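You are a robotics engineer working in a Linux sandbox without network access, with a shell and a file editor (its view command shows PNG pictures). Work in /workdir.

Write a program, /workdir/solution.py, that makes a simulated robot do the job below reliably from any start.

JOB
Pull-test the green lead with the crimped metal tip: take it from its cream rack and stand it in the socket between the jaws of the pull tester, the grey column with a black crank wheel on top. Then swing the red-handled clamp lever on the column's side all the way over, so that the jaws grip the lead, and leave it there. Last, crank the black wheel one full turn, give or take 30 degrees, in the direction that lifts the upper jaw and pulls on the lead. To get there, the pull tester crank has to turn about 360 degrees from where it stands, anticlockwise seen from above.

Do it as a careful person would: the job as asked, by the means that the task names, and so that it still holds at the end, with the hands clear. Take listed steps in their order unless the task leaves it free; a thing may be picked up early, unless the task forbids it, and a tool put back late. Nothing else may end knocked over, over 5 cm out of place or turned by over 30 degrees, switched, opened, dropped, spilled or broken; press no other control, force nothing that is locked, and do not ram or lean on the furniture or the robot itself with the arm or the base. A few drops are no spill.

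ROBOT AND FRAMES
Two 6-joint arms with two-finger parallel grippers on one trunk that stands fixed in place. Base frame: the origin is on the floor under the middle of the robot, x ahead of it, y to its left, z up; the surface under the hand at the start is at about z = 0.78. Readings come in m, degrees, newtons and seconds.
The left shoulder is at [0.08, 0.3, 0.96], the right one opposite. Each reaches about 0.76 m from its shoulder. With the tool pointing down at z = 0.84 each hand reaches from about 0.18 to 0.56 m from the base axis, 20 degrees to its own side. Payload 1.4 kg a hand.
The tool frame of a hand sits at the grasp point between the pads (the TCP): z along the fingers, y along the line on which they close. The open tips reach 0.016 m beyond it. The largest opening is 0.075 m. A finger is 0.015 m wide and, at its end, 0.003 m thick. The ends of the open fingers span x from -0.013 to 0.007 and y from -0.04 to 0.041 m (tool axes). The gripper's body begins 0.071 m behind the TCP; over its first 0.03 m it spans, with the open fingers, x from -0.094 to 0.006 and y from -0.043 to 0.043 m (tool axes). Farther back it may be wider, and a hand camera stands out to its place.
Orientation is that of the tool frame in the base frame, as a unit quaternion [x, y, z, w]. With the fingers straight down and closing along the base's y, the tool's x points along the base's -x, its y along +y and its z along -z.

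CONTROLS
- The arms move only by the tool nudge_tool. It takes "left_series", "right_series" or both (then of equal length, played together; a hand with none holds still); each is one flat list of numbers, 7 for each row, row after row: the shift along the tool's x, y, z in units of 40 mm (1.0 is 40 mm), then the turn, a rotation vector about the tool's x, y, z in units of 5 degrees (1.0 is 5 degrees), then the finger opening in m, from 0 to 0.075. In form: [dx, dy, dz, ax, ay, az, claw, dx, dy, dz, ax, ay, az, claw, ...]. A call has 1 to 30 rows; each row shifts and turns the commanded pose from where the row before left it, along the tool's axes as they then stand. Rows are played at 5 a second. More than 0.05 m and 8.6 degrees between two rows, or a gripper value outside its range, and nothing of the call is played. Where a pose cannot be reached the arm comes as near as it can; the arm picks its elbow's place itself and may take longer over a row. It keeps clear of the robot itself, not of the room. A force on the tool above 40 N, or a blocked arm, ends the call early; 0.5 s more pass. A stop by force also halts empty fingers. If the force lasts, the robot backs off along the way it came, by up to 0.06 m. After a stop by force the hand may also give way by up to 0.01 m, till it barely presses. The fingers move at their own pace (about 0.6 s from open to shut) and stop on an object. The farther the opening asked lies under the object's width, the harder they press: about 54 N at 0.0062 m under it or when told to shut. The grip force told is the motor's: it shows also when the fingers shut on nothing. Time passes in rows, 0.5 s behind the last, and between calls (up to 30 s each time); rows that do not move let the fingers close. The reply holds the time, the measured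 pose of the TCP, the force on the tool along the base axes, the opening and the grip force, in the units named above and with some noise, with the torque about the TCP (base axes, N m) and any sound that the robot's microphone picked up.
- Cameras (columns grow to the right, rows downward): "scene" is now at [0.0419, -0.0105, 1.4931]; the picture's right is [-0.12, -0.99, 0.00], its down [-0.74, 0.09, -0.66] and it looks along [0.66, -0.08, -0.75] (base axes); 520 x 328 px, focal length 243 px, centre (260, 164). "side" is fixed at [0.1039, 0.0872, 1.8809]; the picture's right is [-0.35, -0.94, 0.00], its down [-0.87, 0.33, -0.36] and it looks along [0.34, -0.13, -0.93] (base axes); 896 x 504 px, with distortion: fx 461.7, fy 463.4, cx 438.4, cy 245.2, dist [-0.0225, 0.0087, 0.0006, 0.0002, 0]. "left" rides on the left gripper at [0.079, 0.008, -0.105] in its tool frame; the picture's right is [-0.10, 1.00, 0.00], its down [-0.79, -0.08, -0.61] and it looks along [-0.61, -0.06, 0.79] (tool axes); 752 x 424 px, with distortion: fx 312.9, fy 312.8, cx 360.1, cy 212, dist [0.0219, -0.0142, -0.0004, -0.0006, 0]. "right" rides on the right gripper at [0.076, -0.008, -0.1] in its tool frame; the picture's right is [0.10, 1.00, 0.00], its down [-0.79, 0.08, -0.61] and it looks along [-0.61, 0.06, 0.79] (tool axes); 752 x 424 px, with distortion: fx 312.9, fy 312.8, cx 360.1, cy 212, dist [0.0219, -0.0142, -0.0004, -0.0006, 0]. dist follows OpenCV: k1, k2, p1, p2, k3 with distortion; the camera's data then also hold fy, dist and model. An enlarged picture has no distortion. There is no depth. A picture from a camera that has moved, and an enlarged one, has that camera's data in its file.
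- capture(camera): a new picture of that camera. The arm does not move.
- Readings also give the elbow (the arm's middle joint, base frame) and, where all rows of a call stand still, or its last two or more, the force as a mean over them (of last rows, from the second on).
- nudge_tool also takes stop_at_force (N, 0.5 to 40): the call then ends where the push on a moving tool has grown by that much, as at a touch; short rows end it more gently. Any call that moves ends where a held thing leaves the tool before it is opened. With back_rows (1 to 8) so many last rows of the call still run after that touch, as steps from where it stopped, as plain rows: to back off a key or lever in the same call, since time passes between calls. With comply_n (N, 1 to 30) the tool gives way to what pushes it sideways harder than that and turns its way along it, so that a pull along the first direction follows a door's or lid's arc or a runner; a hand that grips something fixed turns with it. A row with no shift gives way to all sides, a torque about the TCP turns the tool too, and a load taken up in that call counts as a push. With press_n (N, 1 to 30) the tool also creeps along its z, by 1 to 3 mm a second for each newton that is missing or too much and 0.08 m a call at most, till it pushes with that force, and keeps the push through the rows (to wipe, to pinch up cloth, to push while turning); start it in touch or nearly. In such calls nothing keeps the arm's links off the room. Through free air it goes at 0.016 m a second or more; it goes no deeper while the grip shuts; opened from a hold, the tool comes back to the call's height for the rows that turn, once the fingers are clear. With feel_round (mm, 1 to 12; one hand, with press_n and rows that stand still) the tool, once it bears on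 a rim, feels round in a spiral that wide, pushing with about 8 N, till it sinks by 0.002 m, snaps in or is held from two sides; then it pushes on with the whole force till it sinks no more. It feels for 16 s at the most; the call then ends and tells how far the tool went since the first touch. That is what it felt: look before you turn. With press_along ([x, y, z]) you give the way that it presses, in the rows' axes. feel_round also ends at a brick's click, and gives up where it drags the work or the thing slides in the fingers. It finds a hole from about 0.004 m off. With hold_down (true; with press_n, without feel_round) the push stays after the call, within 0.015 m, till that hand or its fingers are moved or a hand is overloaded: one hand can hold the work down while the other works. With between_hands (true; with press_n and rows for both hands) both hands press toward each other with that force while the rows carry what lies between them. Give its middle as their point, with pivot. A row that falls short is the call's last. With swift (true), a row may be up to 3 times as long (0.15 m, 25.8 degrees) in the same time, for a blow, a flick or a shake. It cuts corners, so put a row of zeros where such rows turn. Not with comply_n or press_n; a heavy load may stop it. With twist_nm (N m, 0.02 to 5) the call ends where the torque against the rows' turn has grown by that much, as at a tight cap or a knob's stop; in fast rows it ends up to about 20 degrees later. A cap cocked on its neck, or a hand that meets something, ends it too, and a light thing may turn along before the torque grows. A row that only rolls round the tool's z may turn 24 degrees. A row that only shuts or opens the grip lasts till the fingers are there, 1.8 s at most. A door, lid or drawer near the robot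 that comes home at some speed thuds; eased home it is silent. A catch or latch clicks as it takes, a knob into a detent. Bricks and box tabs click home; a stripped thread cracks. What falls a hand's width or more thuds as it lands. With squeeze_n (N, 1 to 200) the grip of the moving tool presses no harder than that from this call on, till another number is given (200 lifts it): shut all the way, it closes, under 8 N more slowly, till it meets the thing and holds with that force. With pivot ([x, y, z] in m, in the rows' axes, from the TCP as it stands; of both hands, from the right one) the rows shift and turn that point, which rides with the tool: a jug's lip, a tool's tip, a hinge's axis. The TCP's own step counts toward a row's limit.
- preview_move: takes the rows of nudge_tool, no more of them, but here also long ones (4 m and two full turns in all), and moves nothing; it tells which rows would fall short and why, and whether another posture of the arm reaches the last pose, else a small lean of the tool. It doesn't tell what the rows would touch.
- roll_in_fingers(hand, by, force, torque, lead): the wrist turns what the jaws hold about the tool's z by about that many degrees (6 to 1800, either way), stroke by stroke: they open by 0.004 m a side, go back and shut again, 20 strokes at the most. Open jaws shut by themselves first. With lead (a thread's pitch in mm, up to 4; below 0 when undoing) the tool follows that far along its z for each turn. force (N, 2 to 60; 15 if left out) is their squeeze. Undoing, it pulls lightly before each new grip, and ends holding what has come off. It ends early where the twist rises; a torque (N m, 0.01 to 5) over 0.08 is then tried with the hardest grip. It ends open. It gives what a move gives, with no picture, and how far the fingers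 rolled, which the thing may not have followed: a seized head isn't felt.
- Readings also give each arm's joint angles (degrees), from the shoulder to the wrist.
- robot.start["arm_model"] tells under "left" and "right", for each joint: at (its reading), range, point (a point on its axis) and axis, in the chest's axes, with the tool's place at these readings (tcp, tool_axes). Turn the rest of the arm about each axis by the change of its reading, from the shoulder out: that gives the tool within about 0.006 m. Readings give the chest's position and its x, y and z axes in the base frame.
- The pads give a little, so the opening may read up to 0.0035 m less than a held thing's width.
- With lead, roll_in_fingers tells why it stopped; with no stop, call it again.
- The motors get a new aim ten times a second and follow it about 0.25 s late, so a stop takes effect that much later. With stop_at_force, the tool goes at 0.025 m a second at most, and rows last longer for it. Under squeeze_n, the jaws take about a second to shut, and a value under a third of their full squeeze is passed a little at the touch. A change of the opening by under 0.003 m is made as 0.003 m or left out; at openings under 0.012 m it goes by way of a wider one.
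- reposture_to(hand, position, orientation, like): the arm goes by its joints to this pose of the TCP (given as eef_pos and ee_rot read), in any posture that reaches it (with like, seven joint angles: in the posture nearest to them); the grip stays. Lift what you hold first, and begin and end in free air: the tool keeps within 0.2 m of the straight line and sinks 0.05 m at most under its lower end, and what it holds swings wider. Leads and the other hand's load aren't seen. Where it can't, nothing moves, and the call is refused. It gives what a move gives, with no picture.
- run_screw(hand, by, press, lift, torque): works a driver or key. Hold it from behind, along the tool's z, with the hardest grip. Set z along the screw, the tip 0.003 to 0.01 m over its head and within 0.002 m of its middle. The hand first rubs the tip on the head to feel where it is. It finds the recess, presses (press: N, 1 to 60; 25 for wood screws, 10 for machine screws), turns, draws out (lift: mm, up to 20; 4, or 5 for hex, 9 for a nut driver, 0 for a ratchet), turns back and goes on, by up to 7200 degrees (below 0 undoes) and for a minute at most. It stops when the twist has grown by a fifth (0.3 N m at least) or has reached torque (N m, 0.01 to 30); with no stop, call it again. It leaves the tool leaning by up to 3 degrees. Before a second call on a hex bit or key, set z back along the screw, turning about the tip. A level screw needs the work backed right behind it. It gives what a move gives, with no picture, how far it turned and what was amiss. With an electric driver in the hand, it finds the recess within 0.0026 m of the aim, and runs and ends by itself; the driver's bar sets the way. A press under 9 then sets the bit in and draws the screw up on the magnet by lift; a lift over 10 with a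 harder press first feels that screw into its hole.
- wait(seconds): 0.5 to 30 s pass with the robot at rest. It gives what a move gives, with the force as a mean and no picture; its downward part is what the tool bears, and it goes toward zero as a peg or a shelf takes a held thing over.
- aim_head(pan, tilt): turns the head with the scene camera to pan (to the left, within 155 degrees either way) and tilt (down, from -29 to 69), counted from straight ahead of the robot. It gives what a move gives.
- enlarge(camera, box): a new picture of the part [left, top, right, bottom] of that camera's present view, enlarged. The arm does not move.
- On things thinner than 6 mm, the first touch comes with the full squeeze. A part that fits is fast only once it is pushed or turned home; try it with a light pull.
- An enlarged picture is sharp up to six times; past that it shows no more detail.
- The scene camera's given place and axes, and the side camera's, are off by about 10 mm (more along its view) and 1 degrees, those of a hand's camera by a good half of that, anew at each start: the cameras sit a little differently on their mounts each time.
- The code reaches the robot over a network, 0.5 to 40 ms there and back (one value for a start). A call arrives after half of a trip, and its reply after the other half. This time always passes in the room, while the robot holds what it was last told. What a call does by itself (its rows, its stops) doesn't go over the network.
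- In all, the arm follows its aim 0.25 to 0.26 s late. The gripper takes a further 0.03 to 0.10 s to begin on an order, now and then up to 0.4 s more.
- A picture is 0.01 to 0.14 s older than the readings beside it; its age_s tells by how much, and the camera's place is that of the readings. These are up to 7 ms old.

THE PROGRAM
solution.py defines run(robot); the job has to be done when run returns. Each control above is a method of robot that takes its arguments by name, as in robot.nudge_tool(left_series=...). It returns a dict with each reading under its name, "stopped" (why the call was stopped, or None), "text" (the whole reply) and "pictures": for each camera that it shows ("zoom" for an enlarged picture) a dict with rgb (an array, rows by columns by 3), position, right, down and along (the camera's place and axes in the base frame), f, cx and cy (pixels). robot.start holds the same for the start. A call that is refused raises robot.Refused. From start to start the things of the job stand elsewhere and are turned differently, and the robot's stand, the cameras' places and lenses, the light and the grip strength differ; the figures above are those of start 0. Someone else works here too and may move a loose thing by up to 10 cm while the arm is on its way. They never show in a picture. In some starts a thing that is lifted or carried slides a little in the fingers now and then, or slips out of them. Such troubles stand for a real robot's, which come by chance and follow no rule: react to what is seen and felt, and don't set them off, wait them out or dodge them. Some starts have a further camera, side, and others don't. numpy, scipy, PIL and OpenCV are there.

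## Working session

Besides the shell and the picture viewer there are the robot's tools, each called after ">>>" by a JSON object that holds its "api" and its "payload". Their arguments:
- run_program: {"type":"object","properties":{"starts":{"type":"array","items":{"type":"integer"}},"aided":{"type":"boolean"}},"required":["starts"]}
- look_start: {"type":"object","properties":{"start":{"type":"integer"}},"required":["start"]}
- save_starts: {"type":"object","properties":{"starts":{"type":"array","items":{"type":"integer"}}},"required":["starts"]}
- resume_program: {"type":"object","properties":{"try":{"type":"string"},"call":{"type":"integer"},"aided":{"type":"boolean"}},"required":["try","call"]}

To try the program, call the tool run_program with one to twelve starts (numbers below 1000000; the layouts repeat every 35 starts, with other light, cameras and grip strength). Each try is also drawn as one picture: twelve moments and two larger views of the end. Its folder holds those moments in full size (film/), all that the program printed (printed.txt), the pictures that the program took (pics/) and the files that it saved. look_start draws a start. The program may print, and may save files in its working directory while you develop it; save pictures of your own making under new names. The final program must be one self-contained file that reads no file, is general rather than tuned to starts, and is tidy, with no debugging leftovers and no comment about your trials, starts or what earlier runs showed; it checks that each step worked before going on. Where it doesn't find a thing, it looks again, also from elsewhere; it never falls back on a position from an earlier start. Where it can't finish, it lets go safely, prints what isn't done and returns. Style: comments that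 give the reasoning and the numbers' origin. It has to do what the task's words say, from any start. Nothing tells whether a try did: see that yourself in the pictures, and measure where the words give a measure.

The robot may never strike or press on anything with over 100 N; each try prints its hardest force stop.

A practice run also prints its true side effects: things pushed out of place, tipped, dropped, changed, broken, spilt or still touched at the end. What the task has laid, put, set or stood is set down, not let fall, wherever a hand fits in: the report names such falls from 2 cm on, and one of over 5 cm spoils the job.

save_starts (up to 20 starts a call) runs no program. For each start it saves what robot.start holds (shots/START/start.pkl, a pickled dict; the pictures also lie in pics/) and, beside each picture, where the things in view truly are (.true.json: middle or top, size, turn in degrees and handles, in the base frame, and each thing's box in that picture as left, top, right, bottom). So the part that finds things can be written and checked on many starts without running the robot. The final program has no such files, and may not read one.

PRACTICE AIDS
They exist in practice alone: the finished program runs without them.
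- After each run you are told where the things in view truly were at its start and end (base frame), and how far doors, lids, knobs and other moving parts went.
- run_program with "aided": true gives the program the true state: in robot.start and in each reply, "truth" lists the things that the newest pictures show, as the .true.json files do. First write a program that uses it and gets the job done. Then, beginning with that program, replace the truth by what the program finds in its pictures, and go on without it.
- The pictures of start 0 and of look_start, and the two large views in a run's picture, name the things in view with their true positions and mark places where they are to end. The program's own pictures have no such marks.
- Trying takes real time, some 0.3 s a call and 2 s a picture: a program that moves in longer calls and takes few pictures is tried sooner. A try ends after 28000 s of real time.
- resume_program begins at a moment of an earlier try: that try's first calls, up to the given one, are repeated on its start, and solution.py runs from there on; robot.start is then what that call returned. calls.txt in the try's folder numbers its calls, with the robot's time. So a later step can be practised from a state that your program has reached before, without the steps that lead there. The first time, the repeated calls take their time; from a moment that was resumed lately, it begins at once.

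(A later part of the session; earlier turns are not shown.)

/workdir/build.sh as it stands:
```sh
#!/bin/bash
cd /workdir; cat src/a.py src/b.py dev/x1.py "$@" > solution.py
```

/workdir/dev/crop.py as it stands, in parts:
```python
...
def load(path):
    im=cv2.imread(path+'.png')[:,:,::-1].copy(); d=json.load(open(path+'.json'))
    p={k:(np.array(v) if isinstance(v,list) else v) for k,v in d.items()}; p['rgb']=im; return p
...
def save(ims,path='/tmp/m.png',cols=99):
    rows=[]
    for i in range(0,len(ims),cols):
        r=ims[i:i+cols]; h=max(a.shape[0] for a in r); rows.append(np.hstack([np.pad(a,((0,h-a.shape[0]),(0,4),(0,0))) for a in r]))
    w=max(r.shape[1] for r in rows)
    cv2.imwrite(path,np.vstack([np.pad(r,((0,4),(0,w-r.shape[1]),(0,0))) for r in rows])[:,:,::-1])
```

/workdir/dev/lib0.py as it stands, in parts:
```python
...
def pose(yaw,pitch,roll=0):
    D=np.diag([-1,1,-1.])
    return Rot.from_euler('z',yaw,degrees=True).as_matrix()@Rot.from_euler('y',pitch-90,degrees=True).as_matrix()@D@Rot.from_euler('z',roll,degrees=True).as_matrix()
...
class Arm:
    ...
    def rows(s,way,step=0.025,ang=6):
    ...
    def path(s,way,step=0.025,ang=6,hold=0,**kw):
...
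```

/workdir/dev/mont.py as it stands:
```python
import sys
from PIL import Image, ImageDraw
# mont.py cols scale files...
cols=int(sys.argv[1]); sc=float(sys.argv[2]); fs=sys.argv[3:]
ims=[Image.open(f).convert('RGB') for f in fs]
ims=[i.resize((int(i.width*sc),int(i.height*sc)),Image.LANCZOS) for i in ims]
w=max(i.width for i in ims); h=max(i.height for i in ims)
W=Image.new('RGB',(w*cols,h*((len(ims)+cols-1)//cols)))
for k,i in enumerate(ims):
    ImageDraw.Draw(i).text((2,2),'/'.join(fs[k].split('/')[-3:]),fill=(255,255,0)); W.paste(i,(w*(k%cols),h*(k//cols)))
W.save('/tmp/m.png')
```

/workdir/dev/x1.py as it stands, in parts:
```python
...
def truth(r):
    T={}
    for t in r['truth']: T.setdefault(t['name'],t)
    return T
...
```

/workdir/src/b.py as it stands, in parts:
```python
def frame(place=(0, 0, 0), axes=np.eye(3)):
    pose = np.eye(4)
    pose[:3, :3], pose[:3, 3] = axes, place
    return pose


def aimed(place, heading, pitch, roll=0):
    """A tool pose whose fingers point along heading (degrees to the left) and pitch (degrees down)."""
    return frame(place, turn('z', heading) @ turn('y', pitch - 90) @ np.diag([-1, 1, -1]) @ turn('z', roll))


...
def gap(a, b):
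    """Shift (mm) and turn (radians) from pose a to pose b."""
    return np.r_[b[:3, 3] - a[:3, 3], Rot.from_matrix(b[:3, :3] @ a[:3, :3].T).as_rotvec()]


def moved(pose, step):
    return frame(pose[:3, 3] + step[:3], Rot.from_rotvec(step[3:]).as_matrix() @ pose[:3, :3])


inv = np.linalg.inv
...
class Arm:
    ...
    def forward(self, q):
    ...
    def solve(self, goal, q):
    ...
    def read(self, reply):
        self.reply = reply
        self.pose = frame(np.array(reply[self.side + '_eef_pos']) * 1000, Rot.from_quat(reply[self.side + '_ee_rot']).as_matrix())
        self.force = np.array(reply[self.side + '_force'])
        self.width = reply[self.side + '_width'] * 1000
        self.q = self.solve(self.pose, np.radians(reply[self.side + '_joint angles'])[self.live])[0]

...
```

View /tmp/m.png

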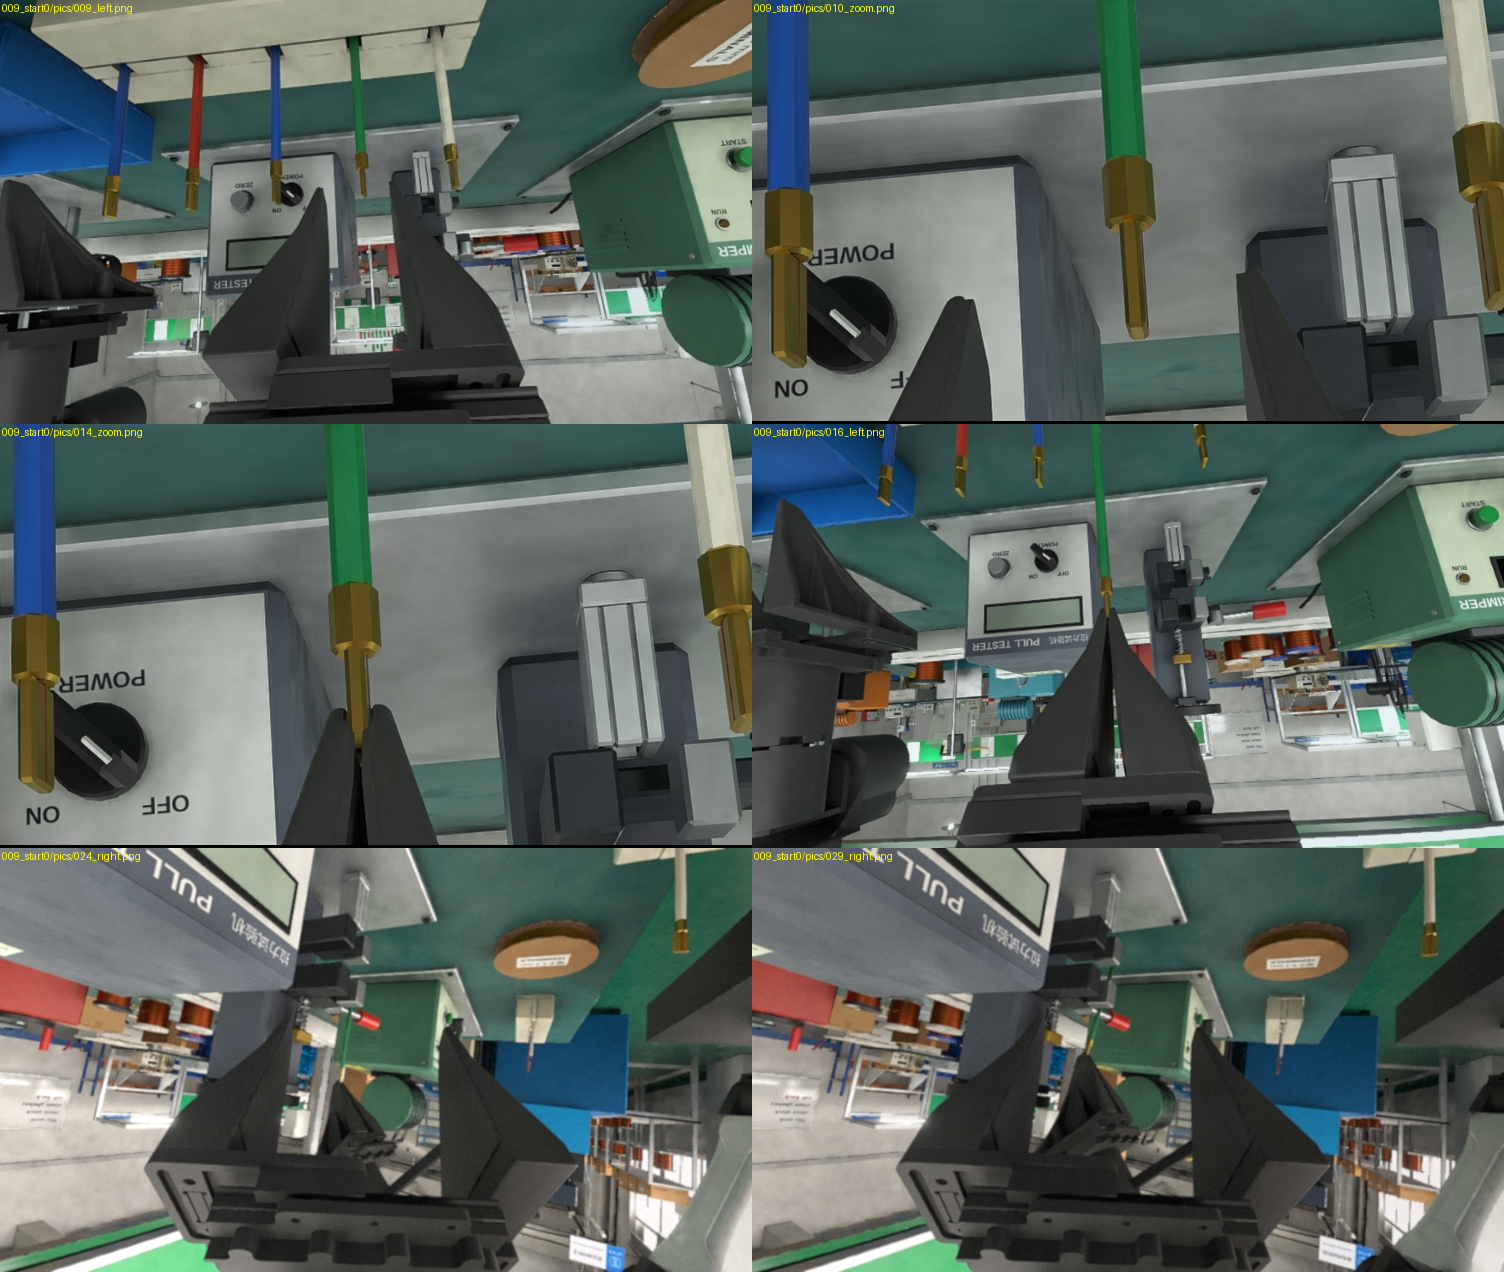

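```bash
cd /workdir; tail -n +22 runs/008_start1/printed.txt | cut -d' ' -f3,9- | cut -c1-150; cat > dev/e5.py <<'EOF'
def run(robot):
    T=truth(robot.start); S=np.array(T['pull tester lead socket']['top'])*1000
    L=Arm(robot,'left'); log=[]; aim=[L.pose.copy()]; qa=[L.q.copy()]
    def to(goal,step=25,rest=1):
        way=gap(aim[0],goal); n=int(max(np.linalg.norm(way[:3])/step,np.degrees(np.linalg.norm(way[3:]))/6))+1; rows=[]; a0=aim[0]
        for i in range(n):
            new=moved(a0,way*(i+1)/n); row=gap(np.eye(4),inv(aim[0])@new); aim[0]=new; rows.append([*row[:3]/40,*np.degrees(row[3:])/5,.03])
        rows+=[[0]*6+[.03]]*rest
        L.read(robot.nudge_tool(left_series=np.ravel(rows).tolist())); qa[0]=L.solve(goal,qa[0])[0]
        log.append((L.reply['clock'],qa[0].copy(),L.q.copy(),L.pose.copy(),goal.copy(),L.force.copy()))
    to(aimed(L.pose[:3,3]+[0,0,100],0,78)); to(aimed(S+[-100,0,200],0,45))
    rng=np.random.default_rng(0)
    q0=qa[0].copy()
    amp=np.radians([.1,.15,.35,.2,.12,.12])
    for d in [0,0]+[1]*7+[-1]*12+[0,0]+[1]*12+[0,0]+[-3]*4+[3]*4+[-6,-6,6,6]:
        to(L.forward(qa[0]+amp*d*[1,1,-1,1,1,1])[0])
    import pickle; pickle.dump(log,open('log.pkl','wb'))
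EOF
./build.sh dev/e5.py
```

```text
24.6 0.968] err mm [-0.1 -0.1  6.5] deg [-0.4 -0.6  0.2] F [ 5.2 -4.3  3.1] w 0.0122 q [35.0, 43.4, 0.0, 49.5, 56.5, 109.3, 30.0]
25.3 0.966] err mm [-0.8  0.2  2.9] deg [-0.2 -0.2  0.2] F [-5.5  2.8 -1. ] w 0.0122 q [35.0, 43.5, 0.0, 50.6, 55.9, 109.3, 30.0]
26.1 0.964] err mm [-0.1  0.2  4.7] deg [-0.2 -0.4  0.2] F [ 0.4 -0.8  1.7] w 0.0122 q [35.0, 43.4, 0.0, 50.8, 55.6, 109.3, 30.0]
26.8 0.962] err mm [-0.5  0.2  2.5] deg [-0.2 -0.2  0.2] F [ 2.7 -3.1  2. ] w 0.0122 q [34.9, 43.4, 0.0, 51.8, 54.9, 109.3, 29.9]
27.6 err mm [-1.3  0.5  3. ] deg [-0.2 -0.2  0.2] F [-11.    7.   -4.4] w 0.0122 q [34.9, 43.5, 0.0, 51.4, 54.9, 109.2, 29.9]
28.5 err mm [-0.8 -0.9  5.2] deg [-0.5 -0.6  0.2] F [-11.    7.4  -4. ] w 0.0122 q [34.9, 44.0, 0.0, 50.3, 55.1, 109.2, 29.9]
29.2 err mm [-0.9 -0.1  4.4] deg [-0.5 -0.6  0.2] F [-7.8  4.7 -3. ] w 0.0122 q [34.6, 44.3, 0.0, 49.8, 55.2, 109.1, 29.7]
29.9 err mm [ 0.7 -0.6  4.7] deg [-0.5 -0.7  0.2] F [ 1.3 -1.5  1. ] w 0.0122 q [34.7, 44.3, 0.0, 49.9, 55.1, 109.1, 29.7]
30.6 err mm [ 1.4 -0.3  2.6] deg [-0.3 -0.4  0.1] F [ 2.1 -2.7  1.7] w 0.0122 q [34.7, 44.2, 0.0, 50.3, 55.1, 109.1, 29.7]
31.4 0.962] err mm [ 0.3  1.2 -4.3] deg [0.3 0.4 0.1] F [ 4.5 -4.   0.8] w 0.0122 q [34.8, 44.2, 0.0, 51.7, 54.8, 109.1, 29.7]
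32.1 err mm [ 1.1  0.8 -5.3] deg [ 0.4  0.6 -0. ] F [ 6.3 -5.2  2.4] w 0.0122 q [34.9, 44.0, 0.0, 52.1, 54.7, 109.1, 29.7]
32.8 err mm [ 0.5  2.1 -6.1] deg [ 0.5  0.7 -0.1] F [ 9.8 -6.1  3.5] w 0.0122 q [35.0, 43.3, 0.0, 53.5, 54.3, 109.2, 29.8]
33.5 err mm [ 1.4  2.1 -5.7] deg [ 0.4  0.7 -0.1] F [ 7.9 -4.8  1.5] w 0.0122 q [35.1, 42.8, 0.0, 54.2, 53.9, 109.2, 29.8]
34.3 err mm [-0.5  2.2 -5.9] deg [ 0.4  0.7 -0.1] F [-0.1  0.7 -1.7] w 0.0122 q [35.0, 42.9, 0.0, 54.1, 54.0, 109.1, 29.8]
35.0 err mm [-0.4  1.1 -1.6] deg [0.1 0.1 0. ] F [-4.4  3.4 -2.3] w 0.0122 q [35.0, 43.0, 0.0, 53.3, 54.1, 109.1, 29.8]
35.7 0.962] err mm [-0.5  0.5  1.8] deg [-0.3 -0.3  0. ] F [-6.6  6.4 -3.9] w 0.0122 q [34.9, 43.0, 0.0, 52.6, 54.1, 109.1, 29.8]
36.5 err mm [-0.4  0.6  4.4] deg [-0.4 -0.5  0.1] F [-11.    8.3  -4.2] w 0.0122 q [34.8, 43.4, 0.0, 51.5, 54.6, 109.1, 29.7]
37.3 err mm [-0.8 -0.2  5. ] deg [-0.5 -0.6  0.2] F [-6.8  4.6 -3. ] w 0.0122 q [34.8, 43.8, 0.0, 50.7, 54.8, 109.1, 29.8]
38.0 mm [-0.5 -1.9  5.2] deg [-0.5 -0.7  0.2] F [-3.3  2.  -0.9] w 0.0122 q [34.7, 43.8, 0.0, 50.6, 54.9, 109.1, 29.7]
38.7 mm [-0.3 -1.3  3.5] deg [-0.3 -0.4  0.1] F [ 4.8 -5.3  3.7] w 0.0122 q [34.4, 43.7, 0.0, 51.0, 54.8, 109.0, 29.5]
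39.5 mm [-0.9 -0.9 -1.1] deg [0.  0.1 0.3] F [-0.7 -0.1  0.3] w 0.0122 q [34.3, 43.7, 0.0, 51.9, 54.5, 108.9, 29.4]
40.2 mm [-1.  -0.9 -4.2] deg [0.3 0.4 0.2] F [ 0.  -0.9 -1.4] w 0.0122 q [34.1, 43.7, 0.0, 52.6, 54.2, 108.8, 29.2]
40.9 err mm [-1.  -0.8 -5.7] deg [0.3 0.4 0.2] F [ 5.5 -5.3  2. ] w 0.0122 q [33.9, 43.4, 0.0, 53.4, 53.8, 108.7, 29.0]
41.6 mm [-0.8 -0.7 -5.4] deg [0.3 0.6 0.2] F [ 5.1 -4.8  3.2] w 0.0122 q [33.6, 43.0, 0.0, 53.9, 53.5, 108.6, 28.8]
42.4 err mm [-1.   0.9 -5.6] deg [0.3 0.6 0.1] F [ 0.1  0.  -1.5] w 0.0122 q [33.7, 43.1, 0.0, 53.8, 53.6, 108.6, 28.8]
43.1 mm [-0.7  1.3 -4.2] deg [0.2 0.4 0.1] F [-7.8  5.2 -4.1] w 0.0122 q [33.8, 43.1, 0.0, 53.5, 53.6, 108.6, 28.8]
43.8 mm [0.7 1.4 0.5] deg [-0.1 -0.2 -0. ] F [-3.1  3.3 -2.4] w 0.0122 q [33.9, 43.2, 0.0, 52.7, 53.8, 108.6, 28.9]
44.5 mm [0.7 2.6 3.1] deg [-0.2 -0.3 -0.1] F [-4.5  4.1 -1.4] w 0.0122 q [34.0, 43.2, 0.0, 52.1, 54.2, 108.7, 28.9]
45.3 mm [0.4 2.7 4.6] deg [-0.4 -0.5 -0.1] F [-5.2  4.5 -2.4] w 0.0122 q [34.2, 43.3, 0.0, 51.5, 54.4, 108.7, 29.0]
46.0 err mm [0.8 2.6 4.8] deg [-0.4 -0.5 -0.1] F [-7.7  5.7 -3.9] w 0.0122 q [34.3, 43.7, 0.0, 50.8, 54.8, 108.7, 29.1]
```

>>> {"api": "run_program", "payload": {"starts": [0,19], "aided": true}}

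```text
start 0: the program ran to its end; ended at 50 s after 51 calls; force stops 0; side effects: puller clamp was not taken as far as it goes; picture: runs/010_start0/film.png
truly, at the start (base frame, m): crimped lead middle [0.267, -0.04, 0.847], turned -180.0 degrees; pull tester lead socket top [0.51, 0.02, 0.8], turned -90.0 degrees; pull tester clamp lever middle [0.541, 0.106, 0.91], turned to 0.0 degrees (shut 0.0, open 70.0); pull tester crank middle [0.605, 0.015, 1.032], turned to -0.0 degrees (shut 0.0, open 360.0); parts bin middle [0.33, -0.33, 0.802], turned -90.0 degrees; terminal reel middle [0.33, 0.22, 0.791], turned -1.0 degrees; bare lead middle [0.33, 0.42, 0.847], turned 0.0 degrees; crimped lead middle [0.267, -0.16, 0.847], turned 180.0 degrees; crimping machine start button middle [0.471, 0.349, 0.843], slid to -0.0 (shut 0.0, open 0.004); crimped lead middle [0.267, -0.12, 0.847], turned 180.0 degrees; pull tester zero button middle [0.471, -0.195, 0.843], slid to -0.0 (shut 0.0, open 0.004); crimping machine power switch middle [0.468, 0.407, 0.84], turned to -0.0 degrees (shut 0.0, open 90.0); bare lead middle [0.33, 0.5, 0.847], turned 0.0 degrees; lead rack middle [0.33, 0.5, 0.804], turned -90.0 degrees; sleeved lead middle [0.33, -0.52, 0.847], turned 0.0 degrees; crimped lead middle [0.267, -0.08, 0.847], turned 180.0 degrees
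truly, at the end (base frame, m): crimped lead middle [0.267, -0.04, 0.847], turned -180.0 degrees; pull tester lead socket top [0.51, 0.02, 0.8], turned -90.0 degrees; pull tester clamp lever middle [0.541, 0.106, 0.91], turned to 0.0 degrees (shut 0.0, open 70.0); pull tester crank middle [0.605, 0.015, 1.032], turned to -0.0 degrees (shut 0.0, open 360.0); parts bin middle [0.33, -0.33, 0.802], turned -90.0 degrees; crimped lead middle [0.267, -0.16, 0.847], turned 180.0 degrees; pull tester upper jaw middle [0.511, 0.042, 0.907], slid to 0.0 (shut 0.0, open 0.018); pull tester lead nut middle [0.557, 0.02, 0.961], slid to -0.0 (shut 0.0, open 0.04); pull tester pulling head middle [0.541, 0.019, 0.907], slid to 0.0 (shut 0.0, open 0.042); crimped lead middle [0.267, -0.12, 0.847], turned 180.0 degrees; pull tester lower jaw middle [0.511, 0.042, 0.859], slid to 0.0 (shut 0.0, open 0.018); pull tester zero button middle [0.471, -0.195, 0.843], slid to -0.0 (shut 0.0, open 0.004); crimped lead middle [0.267, 0.0, 0.847], turned 180.0 degrees; sleeved lead middle [0.33, -0.52, 0.847], turned 0.0 degrees; crimped lead middle [0.267, -0.08, 0.847], turned 180.0 degrees; pull tester power switch middle [0.468, -0.137, 0.84], turned to -0.0 degrees (shut 0.0, open 90.0)
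truly, parts that move: pull tester clamp lever turns from 0 (shut) to 70 (open) degrees: 0 at the start, 0 to 0 on the way, 0 at the end; pull tester crank turns from 0 (shut) to 360 (open) degrees: -0 at the start, -0 to -0 on the way, -0 at the end; crimping machine start button slides from 0 (shut) to 4 (open) mm: -0 at the start, -0 to -0 on the way, -0 at the end; pull tester zero button slides from 0 (shut) to 4 (open) mm: -0 at the start, -0 to -0 on the way, -0 at the end; crimping machine power switch turns from 0 (shut) to 90 (open) degrees: -0 at the start, -0 to -0 on the way, -0 at the end; pull tester power switch turns from 0 (shut) to 90 (open) degrees: -0 at the start, -0 to -0 on the way, -0 at the end; pull tester upper jaw slides from 0 (shut) to 18 (open) mm: 0 at the start, 0 to 0 on the way, 0 at the end; pull tester lead nut slides from 0 (shut) to 40 (open) mm: -0 at the start, -0 to -0 on the way, -0 at the end

start 19: the program ran to its end; ended at 51 s after 51 calls; force stops 0; side effects: puller clamp was not taken as far as it goes; picture: runs/010_start19/film.png
truly, at the start (base frame, m): crimped lead middle [0.43, -0.005, 0.847], turned -180.0 degrees; pull tester lead socket top [0.61, 0.02, 0.8], turned -90.0 degrees; pull tester clamp lever middle [0.641, 0.106, 0.91], turned to 0.0 degrees (shut 0.0, open 70.0); pull tester crank middle [0.705, 0.015, 1.032], turned to -0.0 degrees (shut 0.0, open 360.0); parts bin middle [0.43, -0.33, 0.802], turned -90.0 degrees; bare lead middle [0.43, 0.42, 0.847], turned 0.0 degrees; terminal reel middle [0.43, 0.22, 0.791], turned -1.0 degrees; crimped lead middle [0.43, -0.125, 0.847], turned 180.0 degrees; crimping machine start button middle [0.571, 0.349, 0.843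], slid to -0.0 (shut 0.0, open 0.004); bare lead middle [0.43, 0.5, 0.847], turned 0.0 degrees; crimping machine power switch middle [0.568, 0.407, 0.84], turned to -0.0 degrees (shut 0.0, open 90.0); pull tester zero button middle [0.571, -0.195, 0.843], slid to -0.0 (shut 0.0, open 0.004); lead rack middle [0.43, 0.5, 0.804], turned -90.0 degrees; crimped lead middle [0.43, -0.085, 0.847], turned 180.0 degrees; sleeved lead middle [0.43, -0.52, 0.847], turned 0.0 degrees; pull tester power switch middle [0.568, -0.137, 0.84], turned to -0.0 degrees (shut 0.0, open 90.0)
truly, at the end (base frame, m): crimped lead middle [0.43, -0.005, 0.847], turned -180.0 degrees; pull tester lead socket top [0.61, 0.02, 0.8], turned -90.0 degrees; pull tester clamp lever middle [0.641, 0.106, 0.91], turned to 0.0 degrees (shut 0.0, open 70.0); pull tester crank middle [0.705, 0.015, 1.032], turned to -0.0 degrees (shut 0.0, open 360.0); parts bin middle [0.43, -0.33, 0.802], turned -90.0 degrees; pull tester upper jaw middle [0.611, 0.042, 0.907], slid to 0.0 (shut 0.0, open 0.018); pull tester lead nut middle [0.657, 0.02, 0.961], slid to -0.0 (shut 0.0, open 0.04); pull tester pulling head middle [0.641, 0.019, 0.907], slid to 0.0 (shut 0.0, open 0.042); pull tester lower jaw middle [0.611, 0.042, 0.859], slid to 0.0 (shut 0.0, open 0.018); crimped lead middle [0.43, 0.035, 0.847], turned 180.0 degrees; crimped lead middle [0.43, -0.125, 0.847], turned 180.0 degrees; crimped lead middle [0.43, -0.045, 0.847], turned 180.0 degrees; crimped lead middle [0.43, -0.085, 0.847], turned 180.0 degrees; pull tester zero button middle [0.571, -0.195, 0.843], slid to -0.0 (shut 0.0, open 0.004); lead rack middle [0.43, -0.045, 0.804], turned 90.0 degrees; sleeved lead middle [0.43, -0.52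, 0.847], turned 0.0 degrees
truly, parts that move: pull tester clamp lever turns from 0 (shut) to 70 (open) degrees: 0 at the start, 0 to 0 on the way, 0 at the end; pull tester crank turns from 0 (shut) to 360 (open) degrees: -0 at the start, -0 to -0 on the way, -0 at the end; crimping machine start button slides from 0 (shut) to 4 (open) mm: -0 at the start, -0 to -0 on the way, -0 at the end; crimping machine power switch turns from 0 (shut) to 90 (open) degrees: -0 at the start, -0 to -0 on the way, -0 at the end; pull tester zero button slides from 0 (shut) to 4 (open) mm: -0 at the start, -0 to -0 on the way, -0 at the end; pull tester power switch turns from 0 (shut) to 90 (open) degrees: -0 at the start, -0 to -0 on the way, -0 at the end; pull tester upper jaw slides from 0 (shut) to 18 (open) mm: 0 at the start, 0 to 0 on the way, 0 at the end; pull tester lead nut slides from 0 (shut) to 40 (open) mm: -0 at the start, -0 to -0 on the way, -0 at the end
```

```bash
cd /workdir; python3 -c "import matplotlib; print(matplotlib.__version__)"; ls runs/010_start0; cat > dev/plot.py <<'EOF'
import numpy as np, cv2
def panel(series,w=500,h=230,title=''):
    im=np.full((h,w,3),255,np.uint8); allv=np.concatenate([np.asarray(s,float) for s in series]); lo,hi=allv.min(),allv.max(); hi+=1e-9
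    cols=[(200,0,0),(0,0,220),(0,150,0),(200,120,0),(150,0,150),(0,150,150)]
    for s,c in zip(series,cols):
        pts=[(int(10+i*(w-20)/max(len(s)-1,1)),int(h-10-(v-lo)/(hi-lo)*(h-30))) for i,v in enumerate(s)]
        for a,b in zip(pts,pts[1:]): cv2.line(im,a,b,c,1,cv2.LINE_AA)
        for a in pts: cv2.circle(im,a,2,c,-1)
    cv2.putText(im,f'{title} {lo:.2f}..{hi:.2f}',(5,13),0,.45,(0,0,0),1); return im
EOF
python3 - <<'EOF'
import sys,pickle; sys.path.insert(0,'/workdir/dev')
from plot import *; from crop import save
ims=[]
for s in(0,19):
    log=pickle.load(open(f'/workdir/runs/010_start{s}/log.pkl','rb'))[1:]
    qa=np.degrees([l[1] for l in log]); q=np.degrees([l[2] for l in log])
    for j in range(6): ims.append(panel([qa[:,j],q[:,j]],title=f's{s} j{j} lag {np.min(qa[:,j]-q[:,j]):.2f} {np.max(qa[:,j]-q[:,j]):.2f}'))
save(ims,cols=3)
EOF
```

```text
calls.txt
film
film.png
log.pkl
pics
printed.txt
solution.pyTraceback (most recent call last):
  File "<string>", line 1, in <module>
    import matplotlib; print(matplotlib.__version__)
    ^^^^^^^^^^^^^^^^^
ModuleNotFoundError: No module named 'matplotlib'
```

View /tmp/m.png

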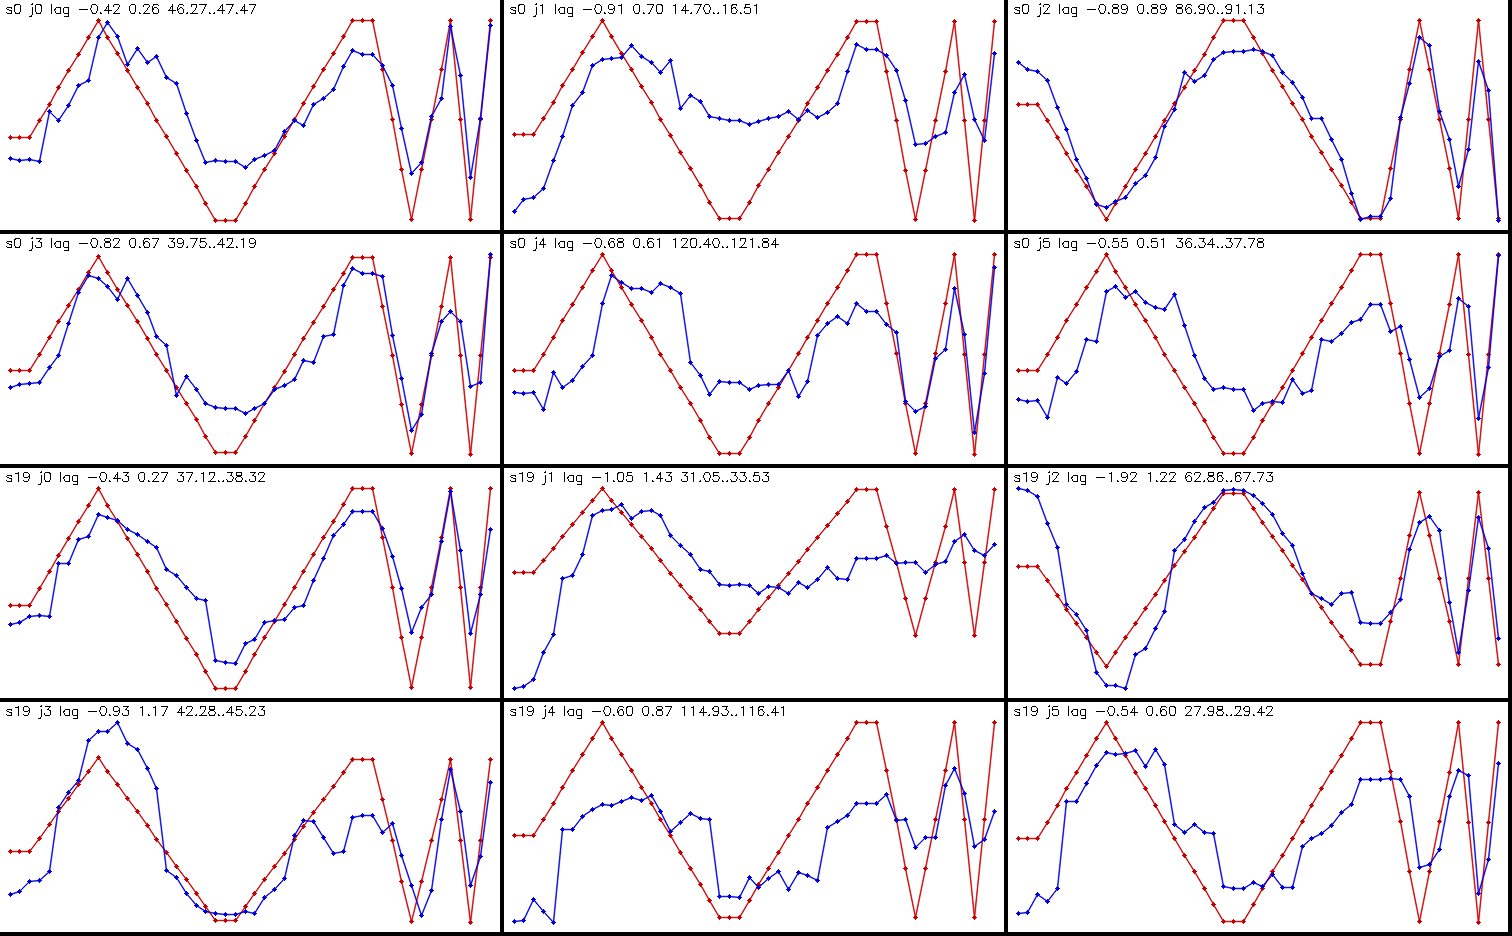

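```bash
cd /workdir; cat > dev/e6.py <<'EOF'
def run(robot):
    T=truth(robot.start); S=np.array(T['pull tester lead socket']['top'])*1000
    L=Arm(robot,'left'); log=[]; aim=[L.pose.copy()]
    def to(*goals,step=25,rest=1):
        rows=[]
        for goal in goals:
            way=gap(aim[0],goal); n=int(max(np.linalg.norm(way[:3])/step,np.degrees(np.linalg.norm(way[3:]))/6))+1; a0=aim[0]
            for i in range(n):
                new=moved(a0,way*(i+1)/n); row=gap(np.eye(4),inv(aim[0])@new); aim[0]=new; rows.append([*row[:3]/40,*np.degrees(row[3:])/5,.03])
        rows+=[[0]*6+[.03]]*rest
        L.read(robot.nudge_tool(left_series=np.ravel(rows).tolist()))
    base=aimed(S+[-100,0,230],0,42); off=inv(base)@frame(base[:3,3]+[7,0,-124])
    foot=lambda p:(p@off)[:3,3]
    F0=foot(base)
    sh=lambda d:frame(d)@aim[0]
    to(aimed(L.pose[:3,3]+[0,0,100],0,78)); to(frame([-30,0,20])@base)
    rng=np.random.default_rng(0)
    print('repeat: same slanted approach, then 8 down')
    for k in range(5):
        d=rng.normal(0,1.5,3)*[1,1,0]
        to(frame(d+[-15,8,20])@base); to(frame(d)@base,step=5); a=foot(L.pose)-F0-d
        to(sh([0,0,-8]),step=2); print(a,foot(L.pose)-F0-d+[0,0,8])
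    print('vertical steps with full correction')
    for k in range(3):
        to(frame([-15,8,45])@base); to(frame([0,0,30])@base,step=5); out=[]
        for z in range(25,-15,-5):
            e=F0+[0,0,z]-foot(L.pose); to(sh(e),step=2.5); out.append((foot(L.pose)-F0-[0,0,z]).round(1).tolist())
        print(out)
    print('integrator')
    to(base)
    for k in range(3):
        d=rng.normal(0,2,3); out=[]
        for i in range(7):
            e=F0+d-foot(L.pose); to(sh(e*.8)); out.append((foot(L.pose)-F0-d).round(1).tolist())
        print(out)
    print('dither')
    for k in range(5):
        d=rng.normal(0,2,3); g=frame(d)@base
        q=L.solve(g,L.q)[0]; g0=L.forward(q)[0]
        to(*[L.forward(q+np.radians([.5,.6,-1.2,.8,.8,.8])*a)[0] for a in(1,1,-.8,-.8,.6,.6,-.4,-.4,.2,0)]); a=foot(L.pose)-F0-d
        to(sh([0,0,-8]),step=2); print(a,foot(L.pose)-F0-d+[0,0,8])
EOF
./build.sh dev/e6.py
```

```text
(no output)
```

>>> {"api": "run_program", "payload": {"starts": [19], "aided": true}}

```text
start 19: the program ran to its end; ended at 116 s after 79 calls; force stops 0; side effects: puller clamp was not taken as far as it goes; picture: runs/011_start19/film.png
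truly, at the start (base frame, m): crimped lead middle [0.43, -0.005, 0.847], turned -180.0 degrees; pull tester lead socket top [0.61, 0.02, 0.8], turned -90.0 degrees; pull tester clamp lever middle [0.641, 0.106, 0.91], turned to 0.0 degrees (shut 0.0, open 70.0); pull tester crank middle [0.705, 0.015, 1.032], turned to -0.0 degrees (shut 0.0, open 360.0); parts bin middle [0.43, -0.33, 0.802], turned -90.0 degrees; bare lead middle [0.43, 0.42, 0.847], turned 0.0 degrees; terminal reel middle [0.43, 0.22, 0.791], turned -1.0 degrees; crimped lead middle [0.43, -0.125, 0.847], turned 180.0 degrees; crimping machine start button middle [0.571, 0.349, 0.843], slid to -0.0 (shut 0.0, open 0.004); bare lead middle [0.43, 0.5, 0.847], turned 0.0 degrees; crimping machine power switch middle [0.568, 0.407, 0.84], turned to -0.0 degrees (shut 0.0, open 90.0); pull tester zero button middle [0.571, -0.195, 0.843], slid to -0.0 (shut 0.0, open 0.004); lead rack middle [0.43, 0.5, 0.804], turned -90.0 degrees; crimped lead middle [0.43, -0.085, 0.847], turned 180.0 degrees; sleeved lead middle [0.43, -0.52, 0.847], turned 0.0 degrees; pull tester power switch middle [0.568, -0.137, 0.84], turned to -0.0 degrees (shut 0.0, open 90.0)
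truly, at the end (base frame, m): crimped lead middle [0.43, -0.005, 0.847], turned -180.0 degrees; pull tester lead socket top [0.61, 0.02, 0.8], turned -90.0 degrees; pull tester clamp lever middle [0.641, 0.106, 0.91], turned to 0.0 degrees (shut 0.0, open 70.0); pull tester crank middle [0.705, 0.015, 1.032], turned to -0.0 degrees (shut 0.0, open 360.0); parts bin middle [0.43, -0.33, 0.802], turned -90.0 degrees; pull tester upper jaw middle [0.611, 0.042, 0.907], slid to 0.0 (shut 0.0, open 0.018); pull tester lead nut middle [0.657, 0.02, 0.961], slid to -0.0 (shut 0.0, open 0.04); pull tester pulling head middle [0.641, 0.019, 0.907], slid to 0.0 (shut 0.0, open 0.042); pull tester lower jaw middle [0.611, 0.042, 0.859], slid to 0.0 (shut 0.0, open 0.018); crimped lead middle [0.43, -0.125, 0.847], turned 180.0 degrees; crimped lead middle [0.43, 0.035, 0.847], turned 180.0 degrees; crimped lead middle [0.43, -0.045, 0.847], turned 180.0 degrees; pull tester zero button middle [0.571, -0.195, 0.843], slid to -0.0 (shut 0.0, open 0.004); crimped lead middle [0.43, -0.085, 0.847], turned 180.0 degrees; sleeved lead middle [0.43, -0.52, 0.847], turned 0.0 degrees; lead rack middle [0.43, -0.045, 0.804], turned 90.0 degrees
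truly, parts that move: pull tester clamp lever turns from 0 (shut) to 70 (open) degrees: 0 at the start, 0 to 0 on the way, 0 at the end; pull tester crank turns from 0 (shut) to 360 (open) degrees: -0 at the start, -0 to -0 on the way, -0 at the end; crimping machine start button slides from 0 (shut) to 4 (open) mm: -0 at the start, -0 to -0 on the way, -0 at the end; crimping machine power switch turns from 0 (shut) to 90 (open) degrees: -0 at the start, -0 to -0 on the way, -0 at the end; pull tester zero button slides from 0 (shut) to 4 (open) mm: -0 at the start, -0 to -0 on the way, -0 at the end; pull tester power switch turns from 0 (shut) to 90 (open) degrees: -0 at the start, -0 to -0 on the way, -0 at the end; pull tester upper jaw slides from 0 (shut) to 18 (open) mm: 0 at the start, 0 to 0 on the way, 0 at the end; pull tester lead nut slides from 0 (shut) to 40 (open) mm: -0 at the start, -0 to -0 on the way, -0 at the end
repeat: same slanted approach, then 8 down
[-2.7  0.8  3.7] [-0.5  0.2  4.3]
[-3.2  2.8  2.3] [-0.2  0.5  4.1]
[-3.1  2.3  2.9] [0.3 0.1 5.6]
[-4.2  3.9  1.1] [0.4 0.4 5.4]
[-3.9  3.2  1. ] [-0.2  0.7  3.1]
vertical steps with full correction
[[2.0, -1.8, 4.5], [-0.3, 0.4, -13.1], [1.7, -1.3, 1.6], [-1.5, 1.4, -2.0], [0.3, -0.2, 3.4], [-1.1, 0.3, -3.5], [0.6, -0.6, 1.9], [0.5, -0.2, 0.2]]
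[[2.5, -3.2, 6.6], [-0.7, 1.1, -15.1], [1.8, -0.8, 4.3], [-1.5, 1.3, -4.5], [-1.6, 1.0, 0.4], [2.1, -1.6, 6.2], [-0.4, 0.5, -6.2], [-0.4, 0.4, -1.2]]
[[2.6, -1.7, 5.8], [-0.6, -0.1, -14.6], [1.9, -1.3, 3.7], [-2.0, 2.0, -3.9], [-2.1, 1.5, 0.9], [1.9, -2.0, 7.4], [0.2, -0.7, -7.4], [0.8, -0.5, -1.4]]
integrator
[[2.0, -0.2, 3.8], [0.7, 1.2, 1.2], [-1.3, 1.1, -1.1], [-1.0, 0.8, -0.7], [0.3, -0.3, 1.4], [0.7, -0.5, 2.1], [0.7, -0.5, 1.5]]
[[-1.2, -1.4, -1.8], [-1.1, -0.8, -1.8], [-0.7, -0.4, -1.9], [0.8, 0.5, 0.7], [0.7, 0.1, 0.7], [0.7, 0.1, 0.8], [0.5, -0.1, 0.8]]
[[-2.4, 2.1, -0.0], [2.1, -1.1, 7.0], [-0.3, 0.9, -2.8], [-0.7, 1.1, -2.6], [0.4, -1.1, 2.8], [0.7, -0.4, 2.9], [-1.1, 1.1, -1.9]]
dither
[ 0.7 -0.2 -1.5] [-0.1  0.8 -1.2]
[ 0.4  0.1 -2.7] [ 0.3  0.2 -4.5]
[ 0.9  0.5 -2.2] [ 0.   1.5 -2.7]
[ 0.9 -0.5 -1.1] [ 0.   0.7 -3.9]
[ 0.4  0.2 -1.5] [-0.3  0.8 -3.9]
```

```bash
cd /workdir; python3 dev/mont.py 2 1.3 runs/008_start1/pics/001_zoom.png runs/008_start1/pics/002_zoom.png runs/008_start1/pics/003_zoom.png runs/009_start0/film/04_21s.png
```

```text
(no output)
```

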